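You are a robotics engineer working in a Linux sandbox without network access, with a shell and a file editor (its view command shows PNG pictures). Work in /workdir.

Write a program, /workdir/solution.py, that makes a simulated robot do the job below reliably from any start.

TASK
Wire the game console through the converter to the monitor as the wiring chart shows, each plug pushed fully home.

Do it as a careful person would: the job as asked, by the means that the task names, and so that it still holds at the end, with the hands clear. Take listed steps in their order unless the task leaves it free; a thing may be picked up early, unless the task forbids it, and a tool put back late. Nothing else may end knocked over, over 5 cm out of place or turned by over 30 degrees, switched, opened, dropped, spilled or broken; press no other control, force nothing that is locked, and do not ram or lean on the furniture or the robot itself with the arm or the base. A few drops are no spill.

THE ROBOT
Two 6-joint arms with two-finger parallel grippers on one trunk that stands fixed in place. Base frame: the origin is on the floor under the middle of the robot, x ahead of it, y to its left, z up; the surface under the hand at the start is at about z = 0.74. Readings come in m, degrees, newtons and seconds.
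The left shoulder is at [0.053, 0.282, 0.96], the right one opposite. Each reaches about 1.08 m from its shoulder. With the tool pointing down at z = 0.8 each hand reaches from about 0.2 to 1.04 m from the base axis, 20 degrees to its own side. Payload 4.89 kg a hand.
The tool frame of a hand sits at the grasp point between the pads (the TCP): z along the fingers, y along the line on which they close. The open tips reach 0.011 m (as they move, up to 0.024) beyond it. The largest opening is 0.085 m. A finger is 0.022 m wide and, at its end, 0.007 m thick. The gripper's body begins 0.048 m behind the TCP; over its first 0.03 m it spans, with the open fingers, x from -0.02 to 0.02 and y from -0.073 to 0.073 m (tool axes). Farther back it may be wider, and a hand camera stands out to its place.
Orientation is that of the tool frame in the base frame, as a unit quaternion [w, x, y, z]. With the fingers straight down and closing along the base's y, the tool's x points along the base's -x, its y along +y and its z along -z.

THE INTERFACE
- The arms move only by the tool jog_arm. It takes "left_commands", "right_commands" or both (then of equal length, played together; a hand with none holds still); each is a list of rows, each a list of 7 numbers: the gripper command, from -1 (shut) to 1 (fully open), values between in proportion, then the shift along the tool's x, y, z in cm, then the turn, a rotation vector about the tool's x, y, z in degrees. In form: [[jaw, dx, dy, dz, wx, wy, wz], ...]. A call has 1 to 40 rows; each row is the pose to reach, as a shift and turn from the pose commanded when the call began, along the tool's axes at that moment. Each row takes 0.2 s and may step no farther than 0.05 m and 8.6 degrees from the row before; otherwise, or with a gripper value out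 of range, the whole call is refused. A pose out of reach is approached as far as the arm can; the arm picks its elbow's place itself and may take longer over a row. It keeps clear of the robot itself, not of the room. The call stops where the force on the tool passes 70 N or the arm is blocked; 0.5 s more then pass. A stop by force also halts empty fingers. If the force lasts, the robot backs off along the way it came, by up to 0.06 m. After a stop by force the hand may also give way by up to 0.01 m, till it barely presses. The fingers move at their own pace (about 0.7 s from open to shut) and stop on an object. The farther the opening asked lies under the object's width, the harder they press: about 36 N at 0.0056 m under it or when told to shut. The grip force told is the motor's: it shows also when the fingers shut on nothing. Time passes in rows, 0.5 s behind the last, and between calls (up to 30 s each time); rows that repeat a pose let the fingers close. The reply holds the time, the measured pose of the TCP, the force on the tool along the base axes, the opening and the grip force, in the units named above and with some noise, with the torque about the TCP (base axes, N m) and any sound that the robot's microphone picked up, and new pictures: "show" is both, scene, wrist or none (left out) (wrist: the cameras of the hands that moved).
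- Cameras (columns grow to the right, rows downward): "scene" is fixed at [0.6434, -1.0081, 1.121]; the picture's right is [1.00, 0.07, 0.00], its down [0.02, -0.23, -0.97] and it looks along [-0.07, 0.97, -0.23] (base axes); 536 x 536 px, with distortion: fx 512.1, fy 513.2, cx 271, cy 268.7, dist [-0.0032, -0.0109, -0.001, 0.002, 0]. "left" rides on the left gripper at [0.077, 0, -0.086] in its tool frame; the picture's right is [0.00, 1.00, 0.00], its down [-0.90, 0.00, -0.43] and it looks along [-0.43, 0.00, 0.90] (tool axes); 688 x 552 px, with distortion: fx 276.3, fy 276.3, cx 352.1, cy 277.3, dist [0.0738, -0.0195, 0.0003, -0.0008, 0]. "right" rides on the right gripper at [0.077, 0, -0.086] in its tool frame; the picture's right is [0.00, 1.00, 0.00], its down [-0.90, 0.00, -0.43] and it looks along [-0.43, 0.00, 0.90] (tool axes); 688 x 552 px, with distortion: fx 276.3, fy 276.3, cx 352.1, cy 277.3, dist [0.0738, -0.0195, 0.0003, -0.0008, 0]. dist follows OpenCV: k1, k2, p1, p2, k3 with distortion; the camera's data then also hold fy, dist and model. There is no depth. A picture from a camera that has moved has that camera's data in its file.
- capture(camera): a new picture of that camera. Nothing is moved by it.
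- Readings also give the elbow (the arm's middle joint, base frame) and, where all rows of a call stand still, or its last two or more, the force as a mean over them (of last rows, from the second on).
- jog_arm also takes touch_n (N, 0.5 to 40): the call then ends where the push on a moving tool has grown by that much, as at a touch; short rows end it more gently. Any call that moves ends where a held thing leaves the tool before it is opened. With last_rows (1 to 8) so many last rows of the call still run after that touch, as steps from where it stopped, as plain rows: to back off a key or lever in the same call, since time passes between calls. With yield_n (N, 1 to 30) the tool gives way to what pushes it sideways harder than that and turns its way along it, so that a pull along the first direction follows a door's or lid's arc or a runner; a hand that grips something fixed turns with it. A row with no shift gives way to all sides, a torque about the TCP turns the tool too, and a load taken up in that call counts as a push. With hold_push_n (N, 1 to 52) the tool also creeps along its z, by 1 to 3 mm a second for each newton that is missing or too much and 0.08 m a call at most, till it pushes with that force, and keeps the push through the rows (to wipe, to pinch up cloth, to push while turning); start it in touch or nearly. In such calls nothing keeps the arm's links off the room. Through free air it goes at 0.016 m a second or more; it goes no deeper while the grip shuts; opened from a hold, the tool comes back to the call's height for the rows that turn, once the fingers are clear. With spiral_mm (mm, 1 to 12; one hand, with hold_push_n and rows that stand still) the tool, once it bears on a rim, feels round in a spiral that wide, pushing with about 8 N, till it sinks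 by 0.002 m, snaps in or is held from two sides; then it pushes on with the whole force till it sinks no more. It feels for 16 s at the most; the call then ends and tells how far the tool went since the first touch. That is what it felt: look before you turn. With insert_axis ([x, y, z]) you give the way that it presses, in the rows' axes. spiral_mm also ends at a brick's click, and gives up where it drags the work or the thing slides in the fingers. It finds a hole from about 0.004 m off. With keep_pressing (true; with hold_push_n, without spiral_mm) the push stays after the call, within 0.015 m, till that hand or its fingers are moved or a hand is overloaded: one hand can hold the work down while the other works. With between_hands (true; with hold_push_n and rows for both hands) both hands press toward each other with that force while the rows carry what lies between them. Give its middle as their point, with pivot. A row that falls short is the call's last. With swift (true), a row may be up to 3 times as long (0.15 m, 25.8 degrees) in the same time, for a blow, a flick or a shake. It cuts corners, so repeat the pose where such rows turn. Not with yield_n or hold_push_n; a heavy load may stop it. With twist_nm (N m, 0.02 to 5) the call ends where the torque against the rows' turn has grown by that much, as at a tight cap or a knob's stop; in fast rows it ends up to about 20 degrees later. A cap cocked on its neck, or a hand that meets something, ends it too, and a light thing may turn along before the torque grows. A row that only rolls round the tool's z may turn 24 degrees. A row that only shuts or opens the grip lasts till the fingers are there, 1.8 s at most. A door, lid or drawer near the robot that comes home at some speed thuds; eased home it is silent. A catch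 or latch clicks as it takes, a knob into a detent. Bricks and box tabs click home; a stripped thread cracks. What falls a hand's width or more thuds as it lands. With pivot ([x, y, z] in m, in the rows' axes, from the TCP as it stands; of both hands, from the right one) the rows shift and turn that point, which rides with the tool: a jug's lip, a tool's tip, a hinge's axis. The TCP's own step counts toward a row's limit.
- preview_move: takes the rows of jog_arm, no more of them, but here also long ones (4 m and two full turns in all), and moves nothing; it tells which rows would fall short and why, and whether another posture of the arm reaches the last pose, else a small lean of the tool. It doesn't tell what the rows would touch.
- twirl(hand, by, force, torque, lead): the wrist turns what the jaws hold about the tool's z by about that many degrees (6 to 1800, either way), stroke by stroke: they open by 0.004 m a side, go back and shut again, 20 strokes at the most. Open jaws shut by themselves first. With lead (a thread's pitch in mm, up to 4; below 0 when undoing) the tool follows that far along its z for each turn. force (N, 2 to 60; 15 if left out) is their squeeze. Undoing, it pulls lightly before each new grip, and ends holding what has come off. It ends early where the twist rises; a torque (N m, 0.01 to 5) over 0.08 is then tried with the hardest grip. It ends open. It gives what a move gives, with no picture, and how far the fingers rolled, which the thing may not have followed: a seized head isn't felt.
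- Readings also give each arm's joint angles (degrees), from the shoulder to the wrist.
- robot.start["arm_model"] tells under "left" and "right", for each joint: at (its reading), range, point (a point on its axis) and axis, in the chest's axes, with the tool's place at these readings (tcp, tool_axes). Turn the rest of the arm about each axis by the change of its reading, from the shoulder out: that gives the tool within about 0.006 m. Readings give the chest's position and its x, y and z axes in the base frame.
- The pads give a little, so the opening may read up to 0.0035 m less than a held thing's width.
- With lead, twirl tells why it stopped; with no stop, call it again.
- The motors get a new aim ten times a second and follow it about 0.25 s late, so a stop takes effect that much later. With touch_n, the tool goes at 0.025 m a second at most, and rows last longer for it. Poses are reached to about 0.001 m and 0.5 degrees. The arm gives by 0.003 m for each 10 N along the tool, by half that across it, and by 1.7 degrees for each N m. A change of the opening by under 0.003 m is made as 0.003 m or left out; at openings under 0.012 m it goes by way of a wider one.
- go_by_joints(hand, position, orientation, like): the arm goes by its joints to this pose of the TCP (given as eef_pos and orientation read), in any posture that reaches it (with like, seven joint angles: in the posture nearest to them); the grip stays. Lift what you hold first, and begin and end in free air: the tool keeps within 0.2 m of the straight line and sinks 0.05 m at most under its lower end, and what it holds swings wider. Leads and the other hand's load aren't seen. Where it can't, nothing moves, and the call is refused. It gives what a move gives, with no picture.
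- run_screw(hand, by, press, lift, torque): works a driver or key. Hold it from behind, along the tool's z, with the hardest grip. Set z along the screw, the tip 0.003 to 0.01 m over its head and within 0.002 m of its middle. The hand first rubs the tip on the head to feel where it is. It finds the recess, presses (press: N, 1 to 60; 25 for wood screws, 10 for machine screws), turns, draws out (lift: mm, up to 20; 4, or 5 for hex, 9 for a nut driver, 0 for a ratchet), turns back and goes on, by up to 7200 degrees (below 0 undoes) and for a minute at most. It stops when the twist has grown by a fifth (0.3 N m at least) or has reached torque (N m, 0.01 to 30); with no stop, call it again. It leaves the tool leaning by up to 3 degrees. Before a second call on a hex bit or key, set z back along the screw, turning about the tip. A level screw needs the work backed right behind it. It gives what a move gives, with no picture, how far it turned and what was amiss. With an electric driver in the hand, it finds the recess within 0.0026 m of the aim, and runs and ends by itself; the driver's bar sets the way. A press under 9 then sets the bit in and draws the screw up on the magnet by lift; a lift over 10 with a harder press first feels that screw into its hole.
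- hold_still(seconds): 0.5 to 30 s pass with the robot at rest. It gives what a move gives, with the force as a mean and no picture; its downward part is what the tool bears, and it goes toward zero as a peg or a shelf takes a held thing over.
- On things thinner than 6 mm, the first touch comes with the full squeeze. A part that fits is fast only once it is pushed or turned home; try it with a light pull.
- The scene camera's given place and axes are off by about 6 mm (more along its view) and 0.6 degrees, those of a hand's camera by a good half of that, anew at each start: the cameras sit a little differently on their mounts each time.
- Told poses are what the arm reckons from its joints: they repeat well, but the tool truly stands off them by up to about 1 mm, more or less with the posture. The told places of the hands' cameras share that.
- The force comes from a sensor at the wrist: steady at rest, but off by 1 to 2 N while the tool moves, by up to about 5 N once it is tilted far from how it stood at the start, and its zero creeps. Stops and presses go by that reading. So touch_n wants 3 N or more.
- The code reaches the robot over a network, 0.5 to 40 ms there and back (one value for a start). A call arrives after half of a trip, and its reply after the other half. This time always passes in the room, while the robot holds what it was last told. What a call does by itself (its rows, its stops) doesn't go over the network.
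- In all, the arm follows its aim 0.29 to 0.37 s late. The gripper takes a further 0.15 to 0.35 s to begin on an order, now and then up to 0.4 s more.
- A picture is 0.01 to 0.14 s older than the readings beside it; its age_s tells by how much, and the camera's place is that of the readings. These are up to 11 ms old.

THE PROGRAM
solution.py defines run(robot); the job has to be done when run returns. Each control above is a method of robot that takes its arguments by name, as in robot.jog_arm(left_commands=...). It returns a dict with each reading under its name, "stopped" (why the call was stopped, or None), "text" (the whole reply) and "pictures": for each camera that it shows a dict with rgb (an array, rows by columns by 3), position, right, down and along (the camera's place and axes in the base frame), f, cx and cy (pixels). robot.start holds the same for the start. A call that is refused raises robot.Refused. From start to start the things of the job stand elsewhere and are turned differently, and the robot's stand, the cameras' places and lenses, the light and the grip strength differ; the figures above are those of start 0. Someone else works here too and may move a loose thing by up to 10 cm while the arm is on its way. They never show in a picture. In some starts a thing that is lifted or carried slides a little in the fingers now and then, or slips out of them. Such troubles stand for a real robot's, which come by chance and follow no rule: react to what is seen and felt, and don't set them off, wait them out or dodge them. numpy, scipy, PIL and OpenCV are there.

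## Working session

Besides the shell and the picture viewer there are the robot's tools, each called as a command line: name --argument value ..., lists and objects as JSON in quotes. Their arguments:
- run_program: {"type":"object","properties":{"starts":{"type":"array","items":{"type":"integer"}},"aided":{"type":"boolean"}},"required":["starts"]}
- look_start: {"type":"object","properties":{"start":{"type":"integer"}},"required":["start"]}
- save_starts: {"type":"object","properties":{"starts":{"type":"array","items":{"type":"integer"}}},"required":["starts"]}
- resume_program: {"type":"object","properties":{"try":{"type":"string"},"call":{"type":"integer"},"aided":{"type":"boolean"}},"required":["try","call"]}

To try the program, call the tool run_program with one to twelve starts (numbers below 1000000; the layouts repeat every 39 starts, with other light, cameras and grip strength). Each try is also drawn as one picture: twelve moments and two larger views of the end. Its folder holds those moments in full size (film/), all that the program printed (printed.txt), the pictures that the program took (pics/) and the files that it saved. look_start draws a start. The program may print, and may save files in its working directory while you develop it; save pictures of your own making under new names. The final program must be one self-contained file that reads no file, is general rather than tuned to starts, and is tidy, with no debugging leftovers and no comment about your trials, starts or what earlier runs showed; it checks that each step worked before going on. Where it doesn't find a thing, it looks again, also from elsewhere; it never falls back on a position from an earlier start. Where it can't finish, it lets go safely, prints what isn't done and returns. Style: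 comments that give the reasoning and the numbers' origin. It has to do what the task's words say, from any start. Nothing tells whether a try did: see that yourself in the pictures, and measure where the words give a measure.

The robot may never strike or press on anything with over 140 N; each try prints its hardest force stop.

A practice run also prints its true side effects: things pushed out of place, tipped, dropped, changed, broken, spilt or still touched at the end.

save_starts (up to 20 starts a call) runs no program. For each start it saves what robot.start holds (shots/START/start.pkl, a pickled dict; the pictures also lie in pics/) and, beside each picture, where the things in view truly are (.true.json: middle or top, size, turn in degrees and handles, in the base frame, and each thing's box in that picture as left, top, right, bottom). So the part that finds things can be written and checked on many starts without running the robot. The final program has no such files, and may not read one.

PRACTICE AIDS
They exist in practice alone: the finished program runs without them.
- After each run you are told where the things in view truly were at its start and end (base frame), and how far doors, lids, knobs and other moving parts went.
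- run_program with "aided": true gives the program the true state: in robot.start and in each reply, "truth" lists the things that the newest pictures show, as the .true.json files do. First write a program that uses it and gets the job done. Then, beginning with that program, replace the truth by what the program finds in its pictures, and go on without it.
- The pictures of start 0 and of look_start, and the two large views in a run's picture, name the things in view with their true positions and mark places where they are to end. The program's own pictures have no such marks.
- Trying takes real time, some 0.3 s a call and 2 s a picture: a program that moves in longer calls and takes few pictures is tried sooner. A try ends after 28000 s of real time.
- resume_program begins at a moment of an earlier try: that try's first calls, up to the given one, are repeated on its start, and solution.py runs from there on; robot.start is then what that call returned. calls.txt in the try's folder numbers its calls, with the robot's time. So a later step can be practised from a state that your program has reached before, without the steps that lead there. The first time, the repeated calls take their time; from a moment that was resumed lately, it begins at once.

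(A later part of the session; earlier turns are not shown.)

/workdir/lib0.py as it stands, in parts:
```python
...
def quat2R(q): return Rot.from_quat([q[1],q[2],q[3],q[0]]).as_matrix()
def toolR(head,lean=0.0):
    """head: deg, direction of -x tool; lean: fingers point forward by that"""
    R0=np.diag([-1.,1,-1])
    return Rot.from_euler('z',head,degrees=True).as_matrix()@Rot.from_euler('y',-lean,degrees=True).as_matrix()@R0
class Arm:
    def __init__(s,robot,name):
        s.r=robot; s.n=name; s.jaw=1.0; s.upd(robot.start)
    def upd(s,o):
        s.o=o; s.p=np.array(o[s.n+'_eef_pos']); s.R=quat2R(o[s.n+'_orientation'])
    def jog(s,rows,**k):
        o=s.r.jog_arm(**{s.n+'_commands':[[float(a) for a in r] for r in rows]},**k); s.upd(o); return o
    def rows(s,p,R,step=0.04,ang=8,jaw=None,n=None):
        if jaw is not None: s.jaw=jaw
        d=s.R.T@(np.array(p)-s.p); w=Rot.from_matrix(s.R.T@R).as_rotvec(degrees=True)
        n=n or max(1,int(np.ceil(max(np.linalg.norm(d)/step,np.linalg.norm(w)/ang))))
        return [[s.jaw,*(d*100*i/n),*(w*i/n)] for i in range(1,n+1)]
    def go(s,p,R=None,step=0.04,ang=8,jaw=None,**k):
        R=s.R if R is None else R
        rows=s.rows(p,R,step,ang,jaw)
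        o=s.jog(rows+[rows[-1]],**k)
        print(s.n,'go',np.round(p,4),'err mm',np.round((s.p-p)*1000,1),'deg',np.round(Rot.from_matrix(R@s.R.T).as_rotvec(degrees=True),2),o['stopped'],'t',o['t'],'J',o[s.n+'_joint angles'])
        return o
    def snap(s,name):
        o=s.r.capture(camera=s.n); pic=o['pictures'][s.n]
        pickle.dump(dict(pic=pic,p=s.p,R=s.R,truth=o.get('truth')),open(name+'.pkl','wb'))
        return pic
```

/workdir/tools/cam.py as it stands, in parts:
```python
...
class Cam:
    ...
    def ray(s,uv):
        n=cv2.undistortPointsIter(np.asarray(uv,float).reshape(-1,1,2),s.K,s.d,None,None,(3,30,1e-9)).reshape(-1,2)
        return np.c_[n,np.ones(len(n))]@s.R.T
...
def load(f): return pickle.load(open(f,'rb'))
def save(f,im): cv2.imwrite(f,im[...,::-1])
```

View /workdir/view/a.png

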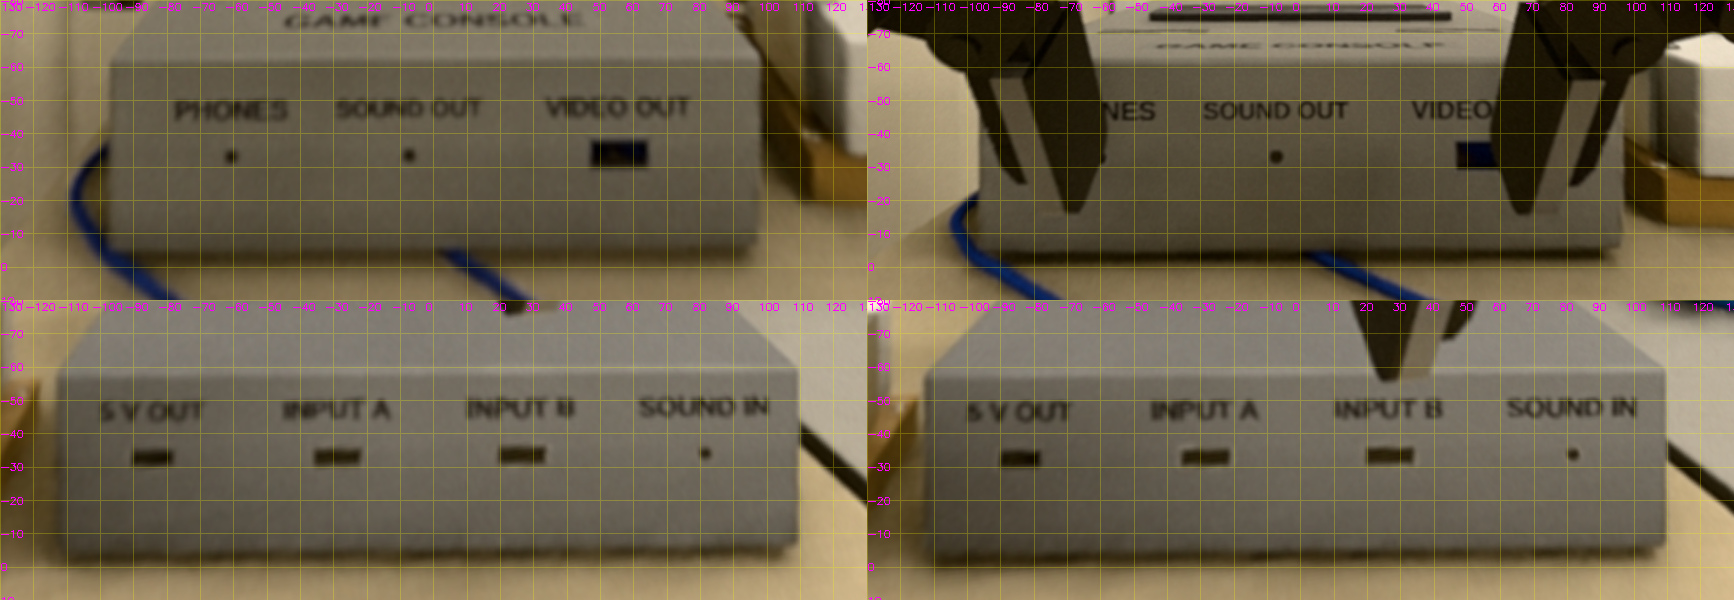

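View /workdir/view/b.png

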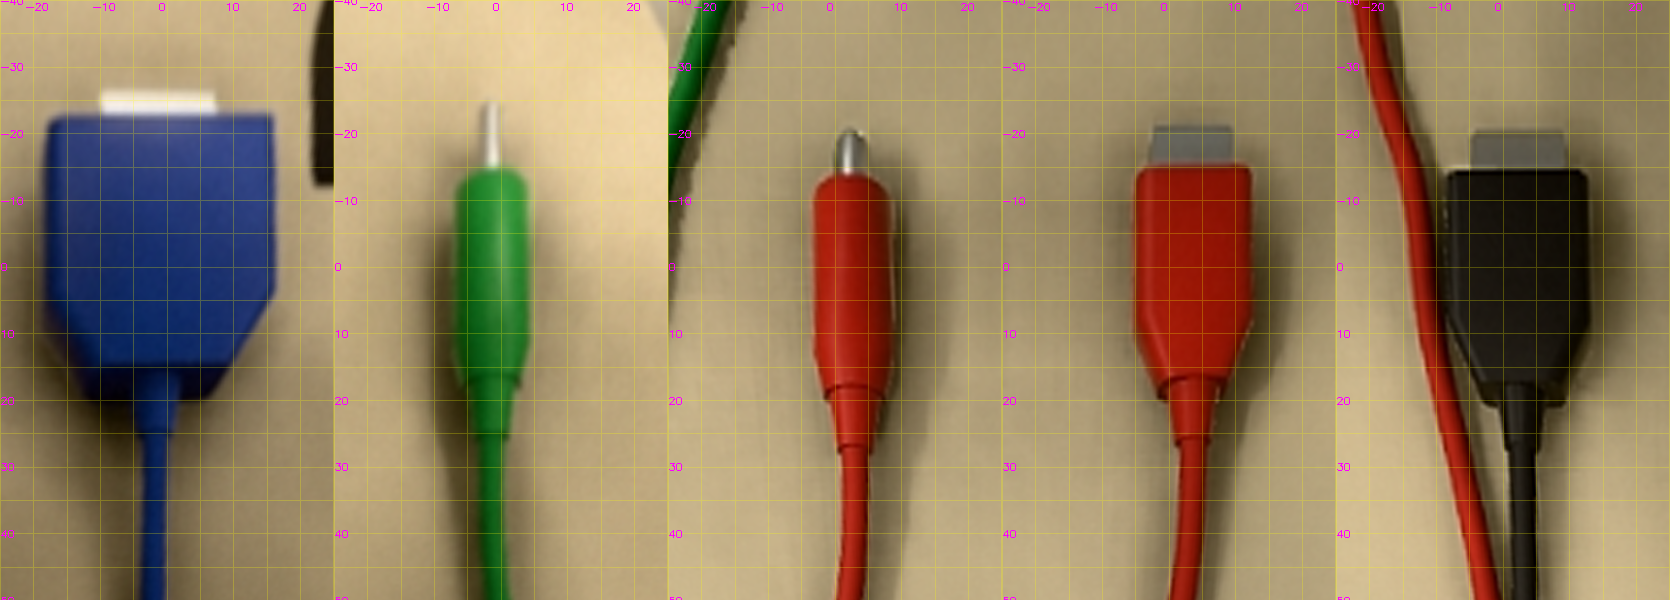

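```bash
cd /workdir; cat >> lib0.py <<'E'
Z=np.array([0,0,1.])
def hv(h): return np.array([np.cos(np.radians(h)),np.sin(np.radians(h)),0])
def jawof(w): return float(np.clip(w/0.0425-1,-1,1))
def plugs(robot,name=None):
    o=robot.capture(camera='scene')
    T=[t for t in o['truth'] if ('plug' in t['name'] and (name is None or name in t['name'])) or t['name'] in('game console','rig monitor')]
    for t in T: print('   ',t['name'],t['centre'],t['yaw'],t['tilt'],[ (k,v) for k,v in t.items() if k not in('name','centre','yaw','tilt','size','box')])
    return T
def rep(A,tag=''):
    o=A.o; n=A.n
    print(tag,'t',o['t'],'p',np.round(A.p,4),'F(tool)',np.round(A.R.T@np.array(o[n+'_force']),1),'w',o[n+'_grip_width'],o[n+'_grasp_force'],o['stopped'],[ (k,v) for k,v in o.items() if not k.startswith(('left','right')) and k not in('t','text','stopped','pictures','truth')])
E
cat > body.py <<'E'
def run(robot):
    L=Arm(robot,'left'); Rr=Arm(robot,'right')
    Rr.go(Rr.p+np.array([-0.1,-0.25,0]))
    c=np.array([0.542,0.05,0]); h=-81
    g=c+hv(h)*0.003
    L.go(g+Z*0.9,toolR(h),jaw=jawof(0.05))
    L.go(g+Z*0.775,toolR(h))
    L.jog(L.rows(g+Z*0.75,toolR(h),step=0.002),touch_n=4); rep(L,'touch'); print(L.o['text'])
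    L.go(L.p+Z*0.004,toolR(h))
    L.jog([[-1,0,0,0,0,0,0]]); L.jaw=-1; rep(L,'shut'); L.snap('held')
    z0=L.p[2]
    L.go(L.p+Z*0.04); rep(L,'lift'); plugs(robot,'video')
    u=hv(49); r=hv(49-90)
    s=np.array([0.602,0.251,0])-u*0.125+r*0.057
    zz=z0+0.034-0.0075
    L.go(s-u*0.06+Z*(zz+0.01),toolR(49)); rep(L,'front'); plugs(robot,'video')
    L.go(s-u*0.028+Z*zz,toolR(49)); rep(L,'pre'); L.snap('pre')
    for i in range(14):
        L.jog([[-1,-0.15,0,0,0,0,0]]*3); rep(L,'step %.1f'%((L.p-s)@u*1000))
        if abs((L.R.T@np.array(L.o['left_force']))[0])>30: break
    L.snap('in'); plugs(robot,'video')
    L.jog([[jawof(0.05),0,0,0,0,0,0]]); L.jaw=jawof(0.05); rep(L,'open')
    L.go(L.p+Z*0.05-u*0.02); L.snap('after'); plugs(robot,'video')
E
cat lib0.py body.py > solution.py
```

```text
(no output)
```

run_program --starts '[0]' --aided true

```text
start 0: the program ran to its end; ended at 40 s after 33 calls; force stops 0; side effects: none; picture: runs/005_start0/film.png
truly, at the start (base frame, m): video lead middle [0.488, 0.18, 0.743]; video lead plug middle [0.479, 0.04, 0.747], turned -171.0 degrees; video lead plug middle [0.542, 0.05, 0.747], turned -171.0 degrees; sound lead middle [0.493, -0.089, 0.742]; sound lead plug middle [0.614, -0.259, 0.746], turned -162.0 degrees; sound lead plug middle [0.655, -0.246, 0.746], turned -162.0 degrees; power lead middle [0.688, -0.153, 0.742]; power lead plug middle [0.584, -0.095, 0.746], turned 65.0 degrees; power lead plug middle [0.603, -0.056, 0.745], turned 65.0 degrees; screen lead middle [0.818, -0.242, 0.742]; screen lead plug middle [0.724, -0.135, 0.745], turned 32.0 degrees; screen lead plug middle [0.762, -0.112, 0.745], turned 32.0 degrees; light switch rocker middle [0.837, 0.342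, 1.193], turned to 7.0 degrees (shut -7.0, open 7.0); game console middle [0.602, 0.251, 0.774], turned -41.0 degrees; door lever middle [0.573, 0.66, 1.021], turned to -0.0 degrees (shut 0.0, open 40.0)
truly, at the end (base frame, m): video lead middle [0.484, 0.161, 0.746]; video lead plug middle [0.479, 0.04, 0.747], turned -170.0 degrees; video lead plug middle [0.551, 0.106, 0.774], turned -41.0 degrees; sound lead middle [0.493, -0.089, 0.742]; sound lead plug middle [0.614, -0.259, 0.746], turned -162.0 degrees; sound lead plug middle [0.655, -0.246, 0.746], turned -162.0 degrees; power lead middle [0.688, -0.153, 0.742]; power lead plug middle [0.584, -0.095, 0.746], turned 65.0 degrees; power lead plug middle [0.603, -0.056, 0.745], turned 65.0 degrees; screen lead middle [0.818, -0.242, 0.742]; screen lead plug middle [0.724, -0.135, 0.745], turned 32.0 degrees; screen lead plug middle [0.762, -0.112, 0.745], turned 32.0 degrees; game console middle [0.602, 0.251, 0.774], turned -41.0 degrees; rig monitor middle [0.926, -0.088, 0.852], turned -52.0 degrees
truly, parts that move: light switch rocker turns from -7 (shut) to 7 (open) degrees: 7 at the start, 7 to 7 on the way, 7 at the end; door lever turns from 0 (shut) to 40 (open) degrees: -0 at the start, -0 to -0 on the way, -0 at the end
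5503 0.1051 0.7917] F(tool) [ 8.4 -0.6 -0.4] w 0.0339 36.3 None [('chest position', [-0.0001, -0.0, 0.9599]), ('chest axes', [[1.0, 0.0, 0.0001], [0.0, 1.0, 0.0001], [-0.0001, -0.0001, 1.0]])]
step -17.8 t 30.4 p [0.551  0.1061 0.7918] F(tool) [10.3 -0.9 -0.6] w 0.0339 36.0 None [('chest position', [-0.0001, -0.0, 0.9599]), ('chest axes', [[1.0, 0.0, 0.0001], [0.0, 1.0, 0.0002], [-0.0001, -0.0002, 1.0]])]
step -17.3 t 31.7 p [0.5513 0.1065 0.7918] F(tool) [12.  -0.7 -0.4] w 0.0339 36.0 None [('chest position', [-0.0002, -0.0001, 0.9599]), ('chest axes', [[1.0, 0.0, 0.0002], [0.0, 1.0, 0.0002], [-0.0002, -0.0002, 1.0]])]
step -16.7 t 33.0 p [0.5518 0.1069 0.7918] F(tool) [15.  -0.8 -0.3] w 0.0339 35.7 None [('chest position', [-0.0002, -0.0001, 0.9599]), ('chest axes', [[1.0, 0.0, 0.0002], [0.0, 1.0, 0.0003], [-0.0002, -0.0003, 1.0]])]
step -13.9 t 34.2 p [0.5536 0.109  0.7917] F(tool) [ 8.2 -0.6  0.8] w 0.0339 35.7 None [('chest position', [-0.0001, -0.0, 0.9599]), ('chest axes', [[1.0, 0.0, 0.0001], [0.0, 1.0, 0.0001], [-0.0001, -0.0001, 1.0]]), ('heard', 'snap')]
step -13.6 t 35.5 p [0.5538 0.1092 0.7918] F(tool) [12.3 -0.3  0. ] w 0.0339 35.9 None [('chest position', [-0.0002, -0.0001, 0.9599]), ('chest axes', [[1.0, 0.0, 0.0002], [0.0, 1.0, 0.0002], [-0.0002, -0.0002, 1.0]])]
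step -13.5 t 36.8 p [0.5539 0.1093 0.7918] F(tool) [16.  -0.6 -0.2] w 0.0339 36.2 None [('chest position', [-0.0002, -0.0001, 0.9599]), ('chest axes', [[1.0, 0.0, 0.0002], [0.0, 1.0, 0.0003], [-0.0002, -0.0003, 1.0]])]
    video lead plug [0.479, 0.04, 0.747] -170.0 90 [('foot_top_z', [0.74, 0.755])]
    video lead plug [0.551, 0.106, 0.774] -42.0 90 [('foot_top_z', [0.766, 0.782])]
    game console [0.602, 0.251, 0.774] -41.0 0 [('foot_top_z', [0.74, 0.809])]
    rig monitor [0.926, -0.088, 0.852] -52.0 0 [('foot_top_z', [0.74, 0.965])]
open t 38.6 p [0.5539 0.1092 0.7918] F(tool) [ 0.4 -0.3  0.3] w 0.0501 0.1 None [('chest position', [0.0, 0.0001, 0.9599]), ('chest axes', [[1.0, 0.0, 0.0], [0.0, 1.0, 0.0], [0.0, 0.0, 1.0]])]
left go [0.5408 0.0941 0.8418] err mm [ 3.3  4.1 -0.6] deg [-0.61  0.23  0.  ] None t 39.8 J [20.2, 24.5, 0.0, 107.7, 131.9, 89.9, 69.4]
    video lead plug [0.479, 0.04, 0.747] -170.0 90 [('foot_top_z', [0.74, 0.755])]
    video lead plug [0.551, 0.106, 0.774] -41.0 90 [('foot_top_z', [0.766, 0.782])]
    game console [0.602, 0.251, 0.774] -41.0 0 [('foot_top_z', [0.74, 0.809])]
    rig monitor [0.926, -0.088, 0.852] -52.0 0 [('foot_top_z', [0.74, 0.965])]
```

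```bash
cd /workdir; sed -i "s/if not k.startswith(('left','right'))/if not k.startswith(('left','right','chest'))/" lib0.py; d=runs/005_start0; sed "s/('chest position.*\]\])//" $d/printed.txt | grep -v '^right_\|^chest\|rig mon\|game con' | cut -c1-160 | head -56; python3 - <<'E'
import sys; sys.path.insert(0,'tools')
from cam import *
ims=[cv2.resize(load(f'runs/005_start0/{f}.pkl')['pic']['rgb'][230:450,230:470],None,fx=2,fy=2,interpolation=cv2.INTER_CUBIC) for f in ['held','pre','in','after']]
save('view/a.png',np.hstack(ims))
E
```

```text
right go [ 0.5025 -0.4555  1.1068] err mm [-0.1 -0.1 -0.3] deg [0. 0. 0.] None t 2.3 J [-22.2, -9.2, 0.0, 103.7, 94.5, 89.9, -22.2]
left go [0.5425 0.047  0.9   ] err mm [ 0.1 -0.2  0.1] deg [-0.15 -0.17  0.24] None t 5.4 J [25.1, 22.8, 0.0, 99.4, 121.9, 90.1, -56.1]
left go [0.5425 0.047  0.775 ] err mm [ 0.9 -0.2 -0.7] deg [ 0.16  0.01 -0.41] None t 7.1 J [25.0, 34.1, 0.0, 104.9, 139.0, 89.9, -55.7]
touch t 9.6 p [0.5425 0.0467 0.7612] F(tool) [-0.1 -0.6 -0.7] w 0.0504 0.0 stopped in row 10 (left hand): the force on the tool changed by as much as was asked;
t: 9.6
left_eef_pos: [0.5425, 0.0467, 0.7612]
left_orientation: [0.001, 0.65, 0.76, -0.001]
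left_force: [-0.6, -0.2, 0.7]
left_wrist_torque: [0.02, -0.07, 0.01]
left_grip_width: 0.0504
left_grasp_force: 0.0
left_joint angles: [25.0, 35.4, 0.0, 105.2, 140.7, 89.9, -56.1]
left_elbow: [0.2799, 0.3091, 1.3062]
left joints allow a turn about the tool's z of: [120.0, -230.0]
stopped in row 10 (left hand): the force on the tool changed by as much as was asked; the commanded pose now lies on the row's line, as far along as the tool go
left go [0.5425 0.0467 0.7652] err mm [-0.1 -0.1 -0.1] deg [0.16 0.01 0.08] None t 10.6 J [25.0, 35.0, 0.0, 105.2, 140.2, 89.9, -56.1]
shut t 12.1 p [0.5425 0.0465 0.7651] F(tool) [-0.1 -0.3  0.4] w 0.0339 35.9 None []
left go [0.5425 0.0465 0.8051] err mm [-0.2  0.6 -0.5] deg [0. 0. 0.] None t 13.4 J [25.0, 30.9, 0.0, 104.2, 135.1, 90.0, -56.0]
lift t 13.4 p [0.5423 0.0471 0.8046] F(tool) [ 0.8 -0.3  1.8] w 0.0339 36.2 None []
    video lead plug [0.479, 0.04, 0.747] -171.0 90 [('foot_top_z', [0.74, 0.755])]
    video lead plug [0.541, 0.051, 0.787] -171.0 90 [('foot_top_z', [0.779, 0.794])]
left go [0.5236 0.074  0.8016] err mm [0.4 0.2 0.3] deg [ 0.02  0.51 -0.03] None t 17.7 J [23.4, 28.0, 0.0, 110.1, 138.6, 90.2, 72.4]
front t 17.7 p [0.524  0.0742 0.8019] F(tool) [-0.3 -0.2  0.5] w 0.0345 35.6 None []
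    video lead plug [0.479, 0.04, 0.747] -171.0 90 [('foot_top_z', [0.74, 0.755])]
    video lead plug [0.521, 0.071, 0.784] -42.0 91 [('foot_top_z', [0.776, 0.792])]
left go [0.5446 0.0981 0.7916] err mm [-0.9 -0.1 -0.3] deg [ 0.05 -0.1  -0.03] None t 18.8 J [20.3, 29.5, 0.0, 109.7, 139.2, 89.9, 69.3]
pre t 18.8 p [0.5437 0.098  0.7913] F(tool) [ 0.4 -0.1  0.6] w 0.0345 35.8 None []
step -27.1 t 20.2 p [0.5453 0.0988 0.7909] F(tool) [ 0.7 -0.4  0.4] w 0.0345 35.8 None []
step -25.7 t 21.4 p [0.5462 0.0998 0.7911] F(tool) [-0.  -0.5  0.8] w 0.0345 35.1 None []
step -23.7 t 22.7 p [0.5472 0.1016 0.7916] F(tool) [ 0.3 -0.1  1. ] w 0.0345 35.9 None []
step -22.3 t 24.0 p [0.5482 0.1026 0.7916] F(tool) [ 0.4 -0.   0.5] w 0.0345 35.6 None []
step -21.2 t 25.3 p [0.5489 0.1034 0.7916] F(tool) [ 1.7 -0.4  0. ] w 0.0345 35.9 None []
step -20.4 t 26.6 p [0.5494 0.1041 0.7916] F(tool) [ 3.3 -0.1 -0.2] w 0.0345 35.7 None []
step -19.4 t 27.9 p [0.5501 0.1048 0.7917] F(tool) [ 5.1 -0.6 -0.1] w 0.0339 36.1 None []
step -19.0 t 29.1 p [0.5503 0.1051 0.7917] F(tool) [ 8.4 -0.6 -0.4] w 0.0339 36.3 None []
step -17.8 t 30.4 p [0.551  0.1061 0.7918] F(tool) [10.3 -0.9 -0.6] w 0.0339 36.0 None []
step -17.3 t 31.7 p [0.5513 0.1065 0.7918] F(tool) [12.  -0.7 -0.4] w 0.0339 36.0 None []
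step -16.7 t 33.0 p [0.5518 0.1069 0.7918] F(tool) [15.  -0.8 -0.3] w 0.0339 35.7 None []
step -13.9 t 34.2 p [0.5536 0.109  0.7917] F(tool) [ 8.2 -0.6  0.8] w 0.0339 35.7 None [, ('heard', 'snap')]
step -13.6 t 35.5 p [0.5538 0.1092 0.7918] F(tool) [12.3 -0.3  0. ] w 0.0339 35.9 None []
step -13.5 t 36.8 p [0.5539 0.1093 0.7918] F(tool) [16.  -0.6 -0.2] w 0.0339 36.2 None []
    video lead plug [0.479, 0.04, 0.747] -170.0 90 [('foot_top_z', [0.74, 0.755])]
    video lead plug [0.551, 0.106, 0.774] -42.0 90 [('foot_top_z', [0.766, 0.782])]
open t 38.6 p [0.5539 0.1092 0.7918] F(tool) [ 0.4 -0.3  0.3] w 0.0501 0.1 None []
left go [0.5408 0.0941 0.8418] err mm [ 3.3  4.1 -0.6] deg [-0.61  0.23  0.  ] None t 39.8 J [20.2, 24.5, 0.0, 107.7, 131.9, 89.9, 69.4]
    video lead plug [0.479, 0.04, 0.747] -170.0 90 [('foot_top_z', [0.74, 0.755])]
    video lead plug [0.551, 0.106, 0.774] -41.0 90 [('foot_top_z', [0.766, 0.782])]
```

View /workdir/view/a.png

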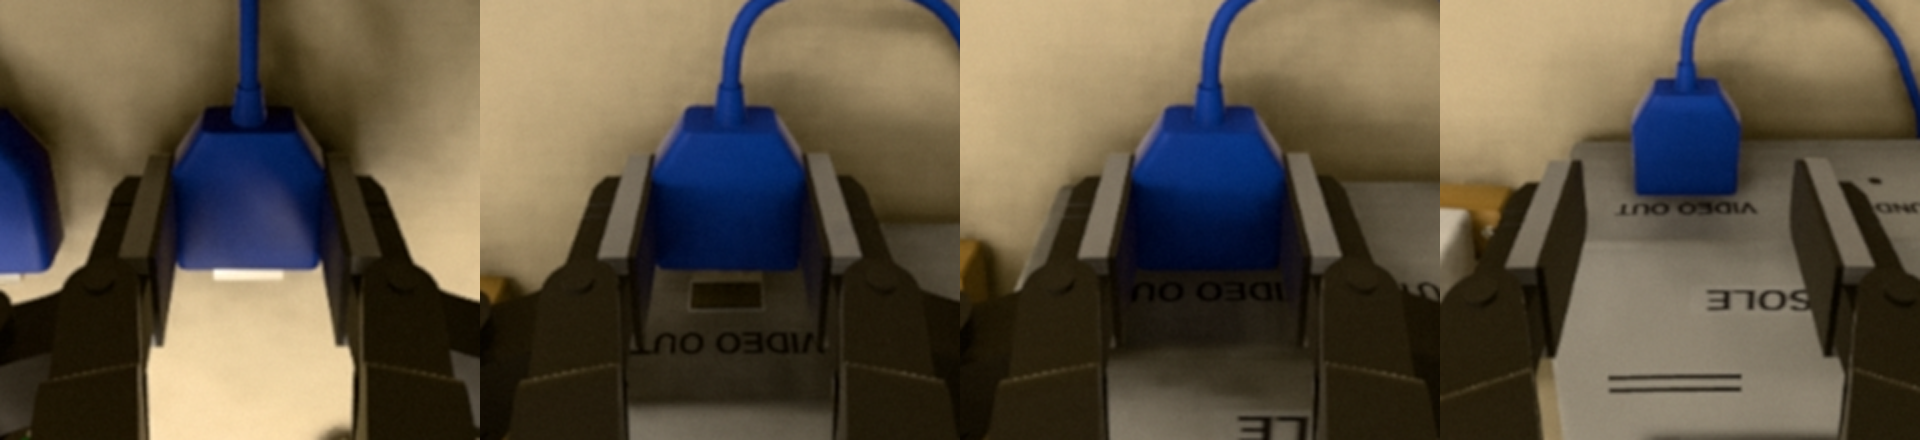

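```bash
cd /workdir; python3 - <<'E'
import sys; sys.path.insert(0,'tools')
from cam import *
D='runs/003_start0/'
def cen(c,u,v,r=9):
    g=c.rgb.astype(float).mean(2); p=g[v-r:v+r+1,u-2*r:u+2*r+1]
    bg=np.median(p); lo=p.min(); m=(p<(bg+lo)/2).astype(np.uint8)
    n,l,st,ce=cv2.connectedComponentsWithStats(m)
    k=1+np.argmin(np.linalg.norm(ce[1:]-[2*r,r],axis=1))
    return ce[k]+[u-2*r,v-r]
obs={'b0':dict(cv=(298,281),cs=(362,281),cp=(416,281),kv=(191,290),kp=(132,289),ks=(79,287)),
 'b1':dict(cv=(496,282),cs=(564,282),cp=(623,282),kv=(380,291),kp=(328,289),ks=(281,288),mp=(193,292),ma=(131,288),mb=(64,283)),
 'b2':dict(kv=(560,292),kp=(506,290),ks=(459,289),mp=(367,294),ma=(314,289),mb=(258,284),ms=(197,278)),
 'c0':dict(cs=(364,347),kv=(98,363)),
 'c1':dict(cv=(585,347),kv=(396,356),kp=(316,354),mp=(108,362)),
 'c2':dict(kv=(602,308),kp=(539,306),ks=(486,304),mp=(379,310),ma=(321,305),mb=(257,300),ms=(188,294))}
rays={}
for f,o in obs.items():
    c=Cam(load(D+f+'.pkl')['pic'])
    for k,(u,v) in o.items():
        d=c.ray(cen(c,u,v,6))[0]; rays.setdefault(k,[]).append((c.p,d/np.linalg.norm(d)))
for k,rs in rays.items():
    A=sum(np.eye(3)-np.outer(d,d) for p,d in rs); b=sum((np.eye(3)-np.outer(d,d))@p for p,d in rs)
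    X=np.linalg.solve(A,b); print(k,len(rs),np.round(X,4),np.round([np.linalg.norm(np.cross(X-p,d))*1000 for p,d in rs],2))
u=np.array([np.cos(np.radians(49)),np.sin(np.radians(49))]); print(np.array([.5539,.1092])+u*0.0135)
E
```

```text
cv 3 [0.5675 0.1247 0.7691] [0.37 2.06 1.78]
cs 3 [0.5165 0.164  0.7713] [0.1  0.63 0.61]
cp 2 [0.4753 0.1986 0.7709] [0.28 0.28]
kv 6 [0.6631 0.0619 0.772 ] [0.44 1.31 1.07 2.35 1.38 1.18]
kp 5 [0.703  0.0221 0.7714] [0.52 0.22 0.55 0.44 0.4 ]
ks 4 [ 0.7369 -0.0119  0.7715] [0.67 0.15 0.32 0.26]
mp 4 [ 0.8164 -0.066   0.7716] [0.13 0.19 0.52 0.45]
ma 3 [ 0.8511 -0.1102  0.7718] [0.3  0.21 0.17]
mb 3 [ 0.8858 -0.1538  0.7719] [0.32 0.18 0.26]
ms 2 [ 0.9185 -0.1982  0.7732] [0.03 0.03]
[0.5627568  0.11938858]
```

```bash
cd /workdir; python3 - <<'E'
s=open('lib0.py').read()
a=s.index('class Arm'); b=s.index('Z=np.array')
new='''class Arm:
    def __init__(s,robot,name):
        s.r=robot; s.n=name; s.jaw=1.0; s.upd(robot.start); s.cp=s.p.copy(); s.cR=s.R.copy()
    def upd(s,o):
        s.o=o; s.p=np.array(o[s.n+'_eef_pos']); s.R=quat2R(o[s.n+'_orientation']); s.F=s.R.T@np.array(o[s.n+'_force'])
    def jog(s,rows,**k):
        o=s.r.jog_arm(**{s.n+'_commands':[[float(a) for a in r] for r in rows]},**k); s.upd(o)
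        d=s.cR@np.array(rows[-1][1:4])/100
        if o['stopped'] and np.linalg.norm(d)>0:
            s.cp=s.cp+d*((s.p-s.cp)@d)/(d@d)
        else:
            s.cp=s.cp+d; s.cR=s.cR@Rot.from_rotvec(rows[-1][4:7],degrees=True).as_matrix()
        return o
    def rows(s,p,R,step=0.04,ang=8,jaw=None,n=None):
        if jaw is not None: s.jaw=jaw
        d=s.cR.T@(np.array(p)-s.cp); w=Rot.from_matrix(s.cR.T@R).as_rotvec(degrees=True)
        n=n or max(1,int(np.ceil(max(np.linalg.norm(d)/step,np.linalg.norm(w)/ang))))
        return [[s.jaw,*(d*100*i/n),*(w*i/n)] for i in range(1,n+1)]
    def go(s,p,R=None,step=0.04,ang=8,jaw=None,quiet=False,**k):
        R=s.cR if R is None else R
        rows=s.rows(p,R,step,ang,jaw)
        o=s.jog(rows+[rows[-1]],**k)
        if not quiet: print(s.n,'go',np.round(p,4),'err',np.round((s.p-p)*1000,1),np.round(Rot.from_matrix(R@s.R.T).as_rotvec(degrees=True),2),o['stopped'],'t',o['t'])
        return o
    def grip(s,j):
        s.jaw=j; return s.jog([[j,0,0,0,0,0,0]])
    def snap(s,name):
        o=s.r.capture(camera=s.n); pic=o['pictures'][s.n]
        pickle.dump(dict(pic=pic,p=s.p,R=s.R,w=s.o[s.n+'_grip_width'],truth=o.get('truth')),open(name+'.pkl','wb'))
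        return pic
'''
open('lib0.py','w').write(s[:a]+new+s[b:])
E
cat > body.py <<'E'
def one(robot,A,name,c,h,wid,hh,back,s,hs,scan=True):
    print('=====',name)
    c=np.array([*c,0]); s=np.array([*s,0]); g=c-hv(h)*back
    A.go(A.cp*[1,1,0]+Z*0.93,quiet=True)
    A.go(g+Z*0.9,toolR(h),jaw=jawof(wid+0.012),quiet=True)
    A.go(g+Z*0.7655,toolR(h))
    A.grip(-1); rep(A,'shut'); A.snap(name+'_held')
    A.go(A.cp+Z*0.06,quiet=True)
    u=hv(hs); r=hv(hs-90); zz=0.7655+0.034-hh
    A.go(s-u*0.06+Z*(zz+0.03),toolR(hs),quiet=True); plugs(robot,name[:5])
    pre=s-u*0.034+Z*zz
    A.go(pre,toolR(hs)); A.snap(name+'_pre')
    if scan:
      for ax,d in (('y',r),('z',Z)):
        res=[]
        for k in (-4,-3,-2,-1,0,1,2,3,4):
            A.go(pre+d*k*0.001,quiet=True)
            A.jog(A.rows(pre+d*k*0.001+u*0.016,A.cR,step=0.002),touch_n=4)
            res.append('%d:%.1f(%.1f,%.1f)%s'%(k,(A.p-s)@u*1000,(A.p-pre)@d*1000,A.F[0],A.o.get('heard','')))
            A.go(pre+d*k*0.001,quiet=True)
        print(ax,' '.join(res))
    A.go(pre+u*0.004,quiet=True); res=[]; snapped=0
    for i in range(22):
        A.jog([[-1,-0.15,0,0,0,0,0]]); res.append('%.1f:%.0f%s'%((A.p-s)@u*1000,A.F[0],A.o.get('heard','')))
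        snapped+=bool(snapped or A.o.get('heard'))
        if A.F[0]>28 or snapped>2: break
    print(' '.join(res)); A.snap(name+'_in')
    A.go(A.p,quiet=True)
    A.grip(jawof(wid+0.012)); A.go(A.cp+Z*0.06-u*0.01,quiet=True); plugs(robot,name[:5])
def run(robot):
    L=Arm(robot,'left'); Rr=Arm(robot,'right')
    L.go(L.p+np.array([-0.2,0.15,0]))
    for i in range(4):
        o=robot.hold_still(seconds=.5); print(np.array(o['left_eef_pos'])-L.cp)
    o=hv(45)[:2]*0.0032
    one(robot,Rr,'screen1',(0.762,-0.112),122,.021,.0055,.003,np.array([0.8858,-0.1538])-o,37.7)
    t=[t for t in plugs(robot,'screen') if 'plug' in t['name'] and t['centre'][2]<0.76][0]
    one(robot,Rr,'screen2',t['centre'][:2],t['yaw']+90,.021,.0055,.003,np.array([0.7369,-0.0119])-o,45,False)
    t=[t for t in plugs(robot,'power') if 'plug' in t['name'] and t['size'][0]>0.015][0]
    one(robot,Rr,'power1',t['centre'][:2],t['yaw']+90,.017,.005,.003,np.array([0.8164,-0.066])-o,37.7)
    t=[t for t in plugs(robot,'power') if 'plug' in t['name'] and t['size'][0]<0.015][0]
    one(robot,Rr,'power2',t['centre'][:2],t['yaw']+90,.012,.006,.003,np.array([0.703,0.0221])-o,45)
    t=[t for t in plugs(robot,'sound') if 'plug' in t['name']][1]
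    one(robot,Rr,'sound1',t['centre'][:2],t['yaw']+90,.012,.006,.003,np.array([0.5165,0.164])-o,49)
    t=[t for t in plugs(robot,'sound') if 'plug' in t['name'] and t['centre'][2]<0.76][0]
    one(robot,Rr,'sound2',t['centre'][:2],t['yaw']+90,.012,.006,.003,np.array([0.9185,-0.1982])-o,37.7,False)
    t=[t for t in plugs(robot,'video') if 'plug' in t['name']][1]
    one(robot,Rr,'video1',t['centre'][:2],t['yaw']+90,.034,.0075,-.003,np.array([0.6631,0.0619])-o,45)
E
cat lib0.py body.py > solution.py
```

```text
(no output)
```

run_program --starts '[0]' --aided true

```text
start 0: the program ran to its end; ended at 592 s after 487 calls; force stops 0; side effects: rig screen lead is still touched; picture: runs/006_start0/film.png
truly, at the start (base frame, m): video lead middle [0.488, 0.18, 0.743]; video lead plug middle [0.479, 0.04, 0.747], turned -171.0 degrees; video lead plug middle [0.542, 0.05, 0.747], turned -171.0 degrees; sound lead middle [0.493, -0.089, 0.742]; sound lead plug middle [0.614, -0.259, 0.746], turned -162.0 degrees; sound lead plug middle [0.655, -0.246, 0.746], turned -162.0 degrees; power lead middle [0.688, -0.153, 0.742]; power lead plug middle [0.584, -0.095, 0.746], turned 65.0 degrees; power lead plug middle [0.603, -0.056, 0.745], turned 65.0 degrees; screen lead middle [0.818, -0.242, 0.742]; screen lead plug middle [0.724, -0.135, 0.745], turned 32.0 degrees; screen lead plug middle [0.762, -0.112, 0.745], turned 32.0 degrees; light switch rocker middle [0.837, 0.342, 1.193], turned to 7.0 degrees (shut -7.0, open 7.0); game console middle [0.602, 0.251, 0.774], turned -41.0 degrees; door lever middle [0.573, 0.66, 1.021], turned to -0.0 degrees (shut 0.0, open 40.0)
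truly, at the end (base frame, m): video lead middle [0.5, 0.137, 0.744]; video lead plug middle [0.467, 0.061, 0.747], turned -155.0 degrees; video lead plug middle [0.634, 0.046, 0.751], turned -50.0 degrees; sound lead middle [0.602, -0.143, 0.754]; sound lead plug middle [0.909, -0.206, 0.774], turned -50.0 degrees; sound lead plug middle [0.507, 0.152, 0.774], turned -40.0 degrees; power lead middle [0.653, -0.105, 0.758]; power lead plug middle [0.691, 0.009, 0.774], turned -44.0 degrees; power lead plug middle [0.804, -0.075, 0.774], turned -53.0 degrees; screen lead middle [0.613, -0.02, 0.779]; screen lead plug middle [0.725, -0.025, 0.773], turned -44.0 degrees; screen lead plug middle [0.503, -0.142, 0.751], turned 172.0 degrees; game console middle [0.602, 0.251, 0.774], turned -41.0 degrees; door lever middle [0.573, 0.66, 1.021], turned to -0.0 degrees (shut 0.0, open 40.0); rig monitor middle [0.926, -0.087, 0.852], turned -52.0 degrees
truly, parts that move: light switch rocker turns from -7 (shut) to 7 (open) degrees: 7 at the start, 7 to 7 on the way, 7 at the end; door lever turns from 0 (shut) to 40 (open) degrees: -0 at the start, -0 to -0 on the way, -0 at the end
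 [('foot_top_z', [0.795, 0.811])]
    sound lead plug [0.507, 0.153, 0.774] -41.0 91 [('foot_top_z', [0.765, 0.782])]
    rig monitor [0.926, -0.087, 0.852] -52.0 0 [('foot_top_z', [0.74, 0.965])]
    game console [0.602, 0.251, 0.774] -41.0 0 [('foot_top_z', [0.74, 0.809])]
right go [ 0.8893 -0.2213  0.7935] err [ 0.2 -0.  -0.5] [ 0.29 -0.14 -0.  ] None t 460.7
-28.2:-0 -26.7:1 -26.3:2 -24.7:4 -23.9:4 -22.0:3 -21.2:5 -20.5:8 -19.7:11 -18.8:15 -18.3:16 -14.7:9snap -14.2:12 -14.1:16
    sound lead plug [0.909, -0.206, 0.774] -45.0 91 [('foot_top_z', [0.766, 0.781])]
    sound lead plug [0.507, 0.153, 0.774] -41.0 91 [('foot_top_z', [0.766, 0.782])]
    rig monitor [0.926, -0.087, 0.852] -52.0 0 [('foot_top_z', [0.74, 0.965])]
    game console [0.602, 0.251, 0.774] -41.0 0 [('foot_top_z', [0.74, 0.809])]
    video lead plug [0.479, 0.04, 0.747] -171.0 90 [('foot_top_z', [0.74, 0.755])]
    video lead plug [0.542, 0.05, 0.747] -171.0 90 [('foot_top_z', [0.74, 0.755])]
    rig monitor [0.926, -0.087, 0.852] -52.0 0 [('foot_top_z', [0.74, 0.965])]
    game console [0.602, 0.251, 0.774] -41.0 0 [('foot_top_z', [0.74, 0.809])]
===== video1
right go [0.5425 0.047  0.7655] err [ 0.1 -0.1  0. ] [-0.07 -0.09 -0.08] None t 484.7
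shut t 487.8 p [0.5421 0.0472 0.7673] F(tool) [-0.9 -0.8 -5.9] w 0.0348 35.2 None []
    video lead plug [0.467, 0.061, 0.747] -157.0 90 [('foot_top_z', [0.74, 0.755])]
    video lead plug [0.613, 0.015, 0.802] -45.0 90 [('foot_top_z', [0.794, 0.81])]
    game console [0.602, 0.251, 0.774] -41.0 0 [('foot_top_z', [0.74, 0.809])]
    rig monitor [0.926, -0.087, 0.852] -52.0 0 [('foot_top_z', [0.74, 0.965])]
right go [0.6368 0.0356 0.792 ] err [-0.2 -0.4  0.2] [ 0.04 -0.11  0.08] None t 494.3
y -4:-20.5(-4.2,0.4) -3:-20.5(-3.2,0.8) -2:-20.8(-2.0,1.1) -1:-20.4(-0.7,1.1) 0:-21.3(2.0,3.7) 1:-20.3(1.4,0.6) 2:-20.3(2.4,0.3) 3:-21.3(3.4,4.2) 4:-20.5(4.0,0.9)
z -4:-33.5(-3.9,-1.0) -3:-20.6(-3.0,0.4) -2:-20.6(-2.3,0.6) -1:-21.3(-0.8,-0.1) 0:-21.3(-0.5,2.8) 1:-21.5(1.0,1.6) 2:-20.8(2.2,0.3) 3:-20.8(2.8,0.6) 4:-20.9(3.8,0.7)
-28.3:-0 -26.9:0 -25.4:0 -23.4:1 -22.4:-0 -21.1:-0 -20.8:4 -20.6:9 -20.6:11 -20.5:16 -19.1:20 -19.4:25 -19.4:31
    video lead plug [0.467, 0.061, 0.747] -155.0 90 [('foot_top_z', [0.74, 0.755])]
    video lead plug [0.634, 0.046, 0.751] -50.0 78 [('foot_top_z', [0.739, 0.764])]
    game console [0.602, 0.251, 0.774] -41.0 0 [('foot_top_z', [0.74, 0.809])]
    rig monitor [0.926, -0.087, 0.852] -52.0 0 [('foot_top_z', [0.74, 0.965])]
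```

```bash
cd /workdir; d=runs/006_start0; cat $d/printed.txt | grep -v '^right_\|^chest\|rig mon\|game con' | sed "s/\[('foot.*//" | cut -c1-260 | head -84
```

```text
left go [0.3886 0.4108 1.0897] err [ 0.  -0.7  0. ] [0.   0.11 0.  ] None t 2.3
[ 0.e+00 -8.e-04 -1.e-04]
[ 0.e+00 -8.e-04 -1.e-04]
[ 0.e+00 -8.e-04 -1.e-04]
[ 0.e+00 -8.e-04 -1.e-04]
===== screen1
right go [ 0.7636 -0.1145  0.7655] err [-0.2 -0.1 -0.1] [ 0.04 -0.16  0.15] None t 14.1
shut t 15.3 p [ 0.7634 -0.1146  0.7654] F(tool) [ 0.5 -0.3 -0.4] w 0.0207 35.4 None []
    screen lead plug [0.748, -0.161, 0.745] 19.0 90 
    screen lead plug [0.839, -0.191, 0.804] -52.0 90 
right go [ 0.8566 -0.1769  0.794 ] err [ 0.1 -0.4  0.1] [ 0.25 -0.03 -0.22] None t 20.8
y -4:-26.8(-3.8,0.6) -3:-26.6(-2.6,0.5) -2:-26.5(-2.0,0.4) -1:-26.5(-0.4,1.9) 0:-25.1(0.2,1.1) 1:-25.3(1.1,0.7) 2:-25.8(1.6,0.7) 3:-26.5(3.3,0.9) 4:-26.6(3.9,0.3)
z -4:-26.8(-4.4,0.9) -3:-26.4(-3.5,1.2) -2:-26.2(-1.8,-0.2) -1:-26.4(-0.4,0.4) 0:-24.7(-0.3,1.6) 1:-25.9(0.1,0.1) 2:-25.8(0.9,0.3) 3:-25.8(1.7,0.6) 4:-26.4(4.5,0.9)
-28.8:-0 -26.9:1 -26.0:4 -24.7:5 -24.2:7 -23.7:9 -22.5:9 -21.7:13 -18.9:8 -17.7:11snap -17.6:15 -17.4:19
    screen lead plug [0.748, -0.162, 0.745] 18.0 90 
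    screen lead plug [0.873, -0.165, 0.775] -51.0 88 
    screen lead plug [0.748, -0.162, 0.745] 18.0 90 
    screen lead plug [0.873, -0.165, 0.775] -51.0 88 
===== screen2
right go [ 0.7489 -0.1649  0.7655] err [-0.2 -0.   1.1] [0.13 0.19 0.02] None t 113.9
shut t 115.4 p [ 0.7485 -0.1649  0.7676] F(tool) [-0.2  2.  -4.9] w 0.0213 36.1 None []
    screen lead plug [0.694, -0.054, 0.802] -44.0 90 
    screen lead plug [0.873, -0.165, 0.775] -51.0 88 
right go [ 0.7106 -0.0382  0.794 ] err [-0.3  0.3  0.3] [ 0.26 -0.02 -0.13] None t 120.3
-28.7:0 -27.3:-0 -25.6:1 -25.3:4 -24.1:6 -23.6:9 -22.2:11 -21.6:13 -20.9:17 -17.4:9snap -17.1:13 -16.9:17
    screen lead plug [0.725, -0.025, 0.773] -45.0 92 
    screen lead plug [0.873, -0.165, 0.775] -52.0 88 
    power lead plug [0.584, -0.095, 0.746] 66.0 90 
    power lead plug [0.607, -0.058, 0.745] 70.0 90 
===== power1
right go [ 0.6098 -0.059   0.7655] err [ 0.1  0.3 -0.4] [-0.23  0.04  0.15] None t 142.7
shut t 143.9 p [ 0.6099 -0.0587  0.7651] F(tool) [ 0.6  0.5 -0.5] w 0.0168 35.7 None []
    power lead plug [0.587, -0.099, 0.746] 49.0 90 
    power lead plug [0.769, -0.103, 0.805] -51.0 90 
right go [ 0.7872 -0.0891  0.7945] err [-0.3 -0.4  0.1] [-0.07 -0.15 -0.22] None t 150.5
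y -4:-26.6(-4.3,0.3) -3:-26.8(-3.1,0.6) -2:-26.9(-2.3,0.3) -1:-26.8(-1.2,0.7) 0:-25.5(0.3,1.0) 1:-25.4(1.0,0.9) 2:-25.9(1.8,0.4) 3:-26.6(3.0,0.3) 4:-26.5(4.2,0.6)
z -4:-26.7(-4.3,-0.2) -3:-26.7(-3.2,0.5) -2:-25.8(-1.5,0.4) -1:-25.0(-1.1,0.6) 0:-25.2(-0.8,0.7) 1:-25.8(-0.2,-0.3) 2:-25.8(0.8,0.2) 3:-25.5(1.6,-0.1) 4:-25.9(3.0,0.4)
-28.0:-1 -26.8:0 -25.9:0 -25.0:5 -24.8:9 -24.7:11 -24.5:19 -20.6:12 -20.3:15 -19.7:17 -19.4:20 -15.4:12snap -15.2:17 -15.1:20
    power lead plug [0.587, -0.098, 0.746] 50.0 90 
    power lead plug [0.804, -0.076, 0.775] -52.0 87 
    power lead plug [0.587, -0.098, 0.746] 50.0 90 
    power lead plug [0.804, -0.076, 0.775] -52.0 87 
===== power2
right go [ 0.5893 -0.0999  0.7655] err [ 0.2 -0.3 -0.3] [ 0.    0.   -0.01] None t 246.6
shut t 247.8 p [ 0.5895 -0.1002  0.7652] F(tool) [ 0.5 -0.8 -1. ] w 0.0117 35.6 None []
    power lead plug [0.661, -0.02, 0.805] -44.0 90 
    power lead plug [0.804, -0.076, 0.775] -52.0 87 
right go [ 0.6767 -0.0042  0.7935] err [ 0.  -0.1  0.1] [ 0.04 -0.11 -0.13] None t 253.5
y -4:-26.4(-3.5,0.4) -3:-26.5(-2.1,0.7) -2:-25.9(0.4,0.8) -1:-26.6(0.5,-0.0) 0:-26.2(0.6,-0.8) 1:-26.3(0.6,0.6) 2:-25.9(0.8,0.1) 3:-26.4(3.2,0.3) 4:-26.5(4.2,0.8)
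z -4:-26.5(-3.3,0.4) -3:-25.7(-2.1,0.1) -2:-26.3(-0.9,0.4) -1:-24.7(-0.9,0.6) 0:-25.4(-1.0,0.6) 1:-25.8(-0.3,0.0) 2:-25.8(0.4,-0.1) 3:-25.6(0.9,1.0) 4:-26.1(3.5,0.1)
-28.4:-0 -26.9:-0 -25.9:2 -24.7:3 -24.1:4 -23.5:8 -22.1:10 -21.2:12 -20.6:14 -17.1:8snap -16.8:10 -16.7:13
    power lead plug [0.691, 0.009, 0.775] -45.0 87 
    power lead plug [0.804, -0.076, 0.774] -52.0 89 
    sound lead plug [0.614, -0.259, 0.746] -162.0 90 
    sound lead plug [0.655, -0.246, 0.746] -161.0 90 
===== sound1
right go [ 0.654  -0.2432  0.7655] err [ 0.5 -0.3  1.5] [0.16 0.03 0.04] None t 347.9
shut t 349.1 p [ 0.6533 -0.2438  0.7674] F(tool) [-0.2 -1.1 -5.2] w 0.012 35.5 None []
    sound lead plug [0.599, -0.268, 0.746] -78.0 91 
    sound lead plug [0.476, 0.117, 0.803] -43.0 92 
right go [0.4919 0.1361 0.7935] err [ 0.3 -0.3  0.4] [-0.16 -0.2   0.07] None t 355.6
y -4:-26.8(-4.1,0.6) -3:-26.8(-3.2,0.9) -2:-26.5(-1.6,0.2) -1:-25.2(-0.3,-0.2) 0:-24.7(0.3,-0.7) 1:-25.4(0.9,-0.5) 2:-26.0(1.7,0.0) 3:-26.6(2.8,-0.0) 4:-27.0(4.6,0.5)
z -4:-26.9(-4.6,1.0) -3:-26.8(-3.1,0.4) -2:-26.8(-2.4,0.6) -1:-26.3(-0.6,-0.1) 0:-25.2(0.0,-0.3) 1:-23.3(0.3,0.9) 2:-26.2(2.2,0.3) 3:-26.9(3.2,0.5) 4:-26.8(4.2,0.4)
-28.2:0 -26.9:0 -25.6:0 -24.5:2 -23.5:4 -22.6:5 -21.9:7 -19.4:6 -18.8:8 -18.4:11 -17.7:13 -16.7:18 -16.2:21 -14.3:17 -12.4:16snap -12.3:20 -12.1:28
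    sound lead plug [0.598, -0.272, 0.746] -85.0 91 
    sound lead plug [0.507, 0.153, 0.774] -41.0 91 
    sound lead plug [0.598, -0.272, 0.746] -85.0 91 
    sound lead plug [0.507, 0.153, 0.774] -41.0 91 
===== sound2
right go [ 0.595  -0.2723  0.7655] err [-0.4 -0.1  0.5] [-0.12  0.11 -0.16] None t 454.6
shut t 456.1 p [ 0.5946 -0.2724  0.766 ] F(tool) [-0.9  0.2 -0.6] w 0.0117 35.8 None []
    sound lead plug [0.873, -0.234, 0.803] -40.0 92 
    sound lead plug [0.507, 0.153, 0.774] -41.0 91 
right go [ 0.8893 -0.2213  0.7935] err [ 0.2 -0.  -0.5] [ 0.29 -0.14 -0.  ] None t 460.7
-28.2:-0 -26.7:1 -26.3:2 -24.7:4 -23.9:4 -22.0:3 -21.2:5 -20.5:8 -19.7:11 -18.8:15 -18.3:16 -14.7:9snap -14.2:12 -14.1:16
    sound lead plug [0.909, -0.206, 0.774] -45.0 91 
    sound lead plug [0.507, 0.153, 0.774] -41.0 91 
    video lead plug [0.479, 0.04, 0.747] -171.0 90 
    video lead plug [0.542, 0.05, 0.747] -171.0 90 
===== video1
right go [0.5425 0.047  0.7655] err [ 0.1 -0.1  0. ] [-0.07 -0.09 -0.08] None t 484.7
shut t 487.8 p [0.5421 0.0472 0.7673] F(tool) [-0.9 -0.8 -5.9] w 0.0348 35.2 None []
    video lead plug [0.467, 0.061, 0.747] -157.0 90 
    video lead plug [0.613, 0.015, 0.802] -45.0 90 
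```

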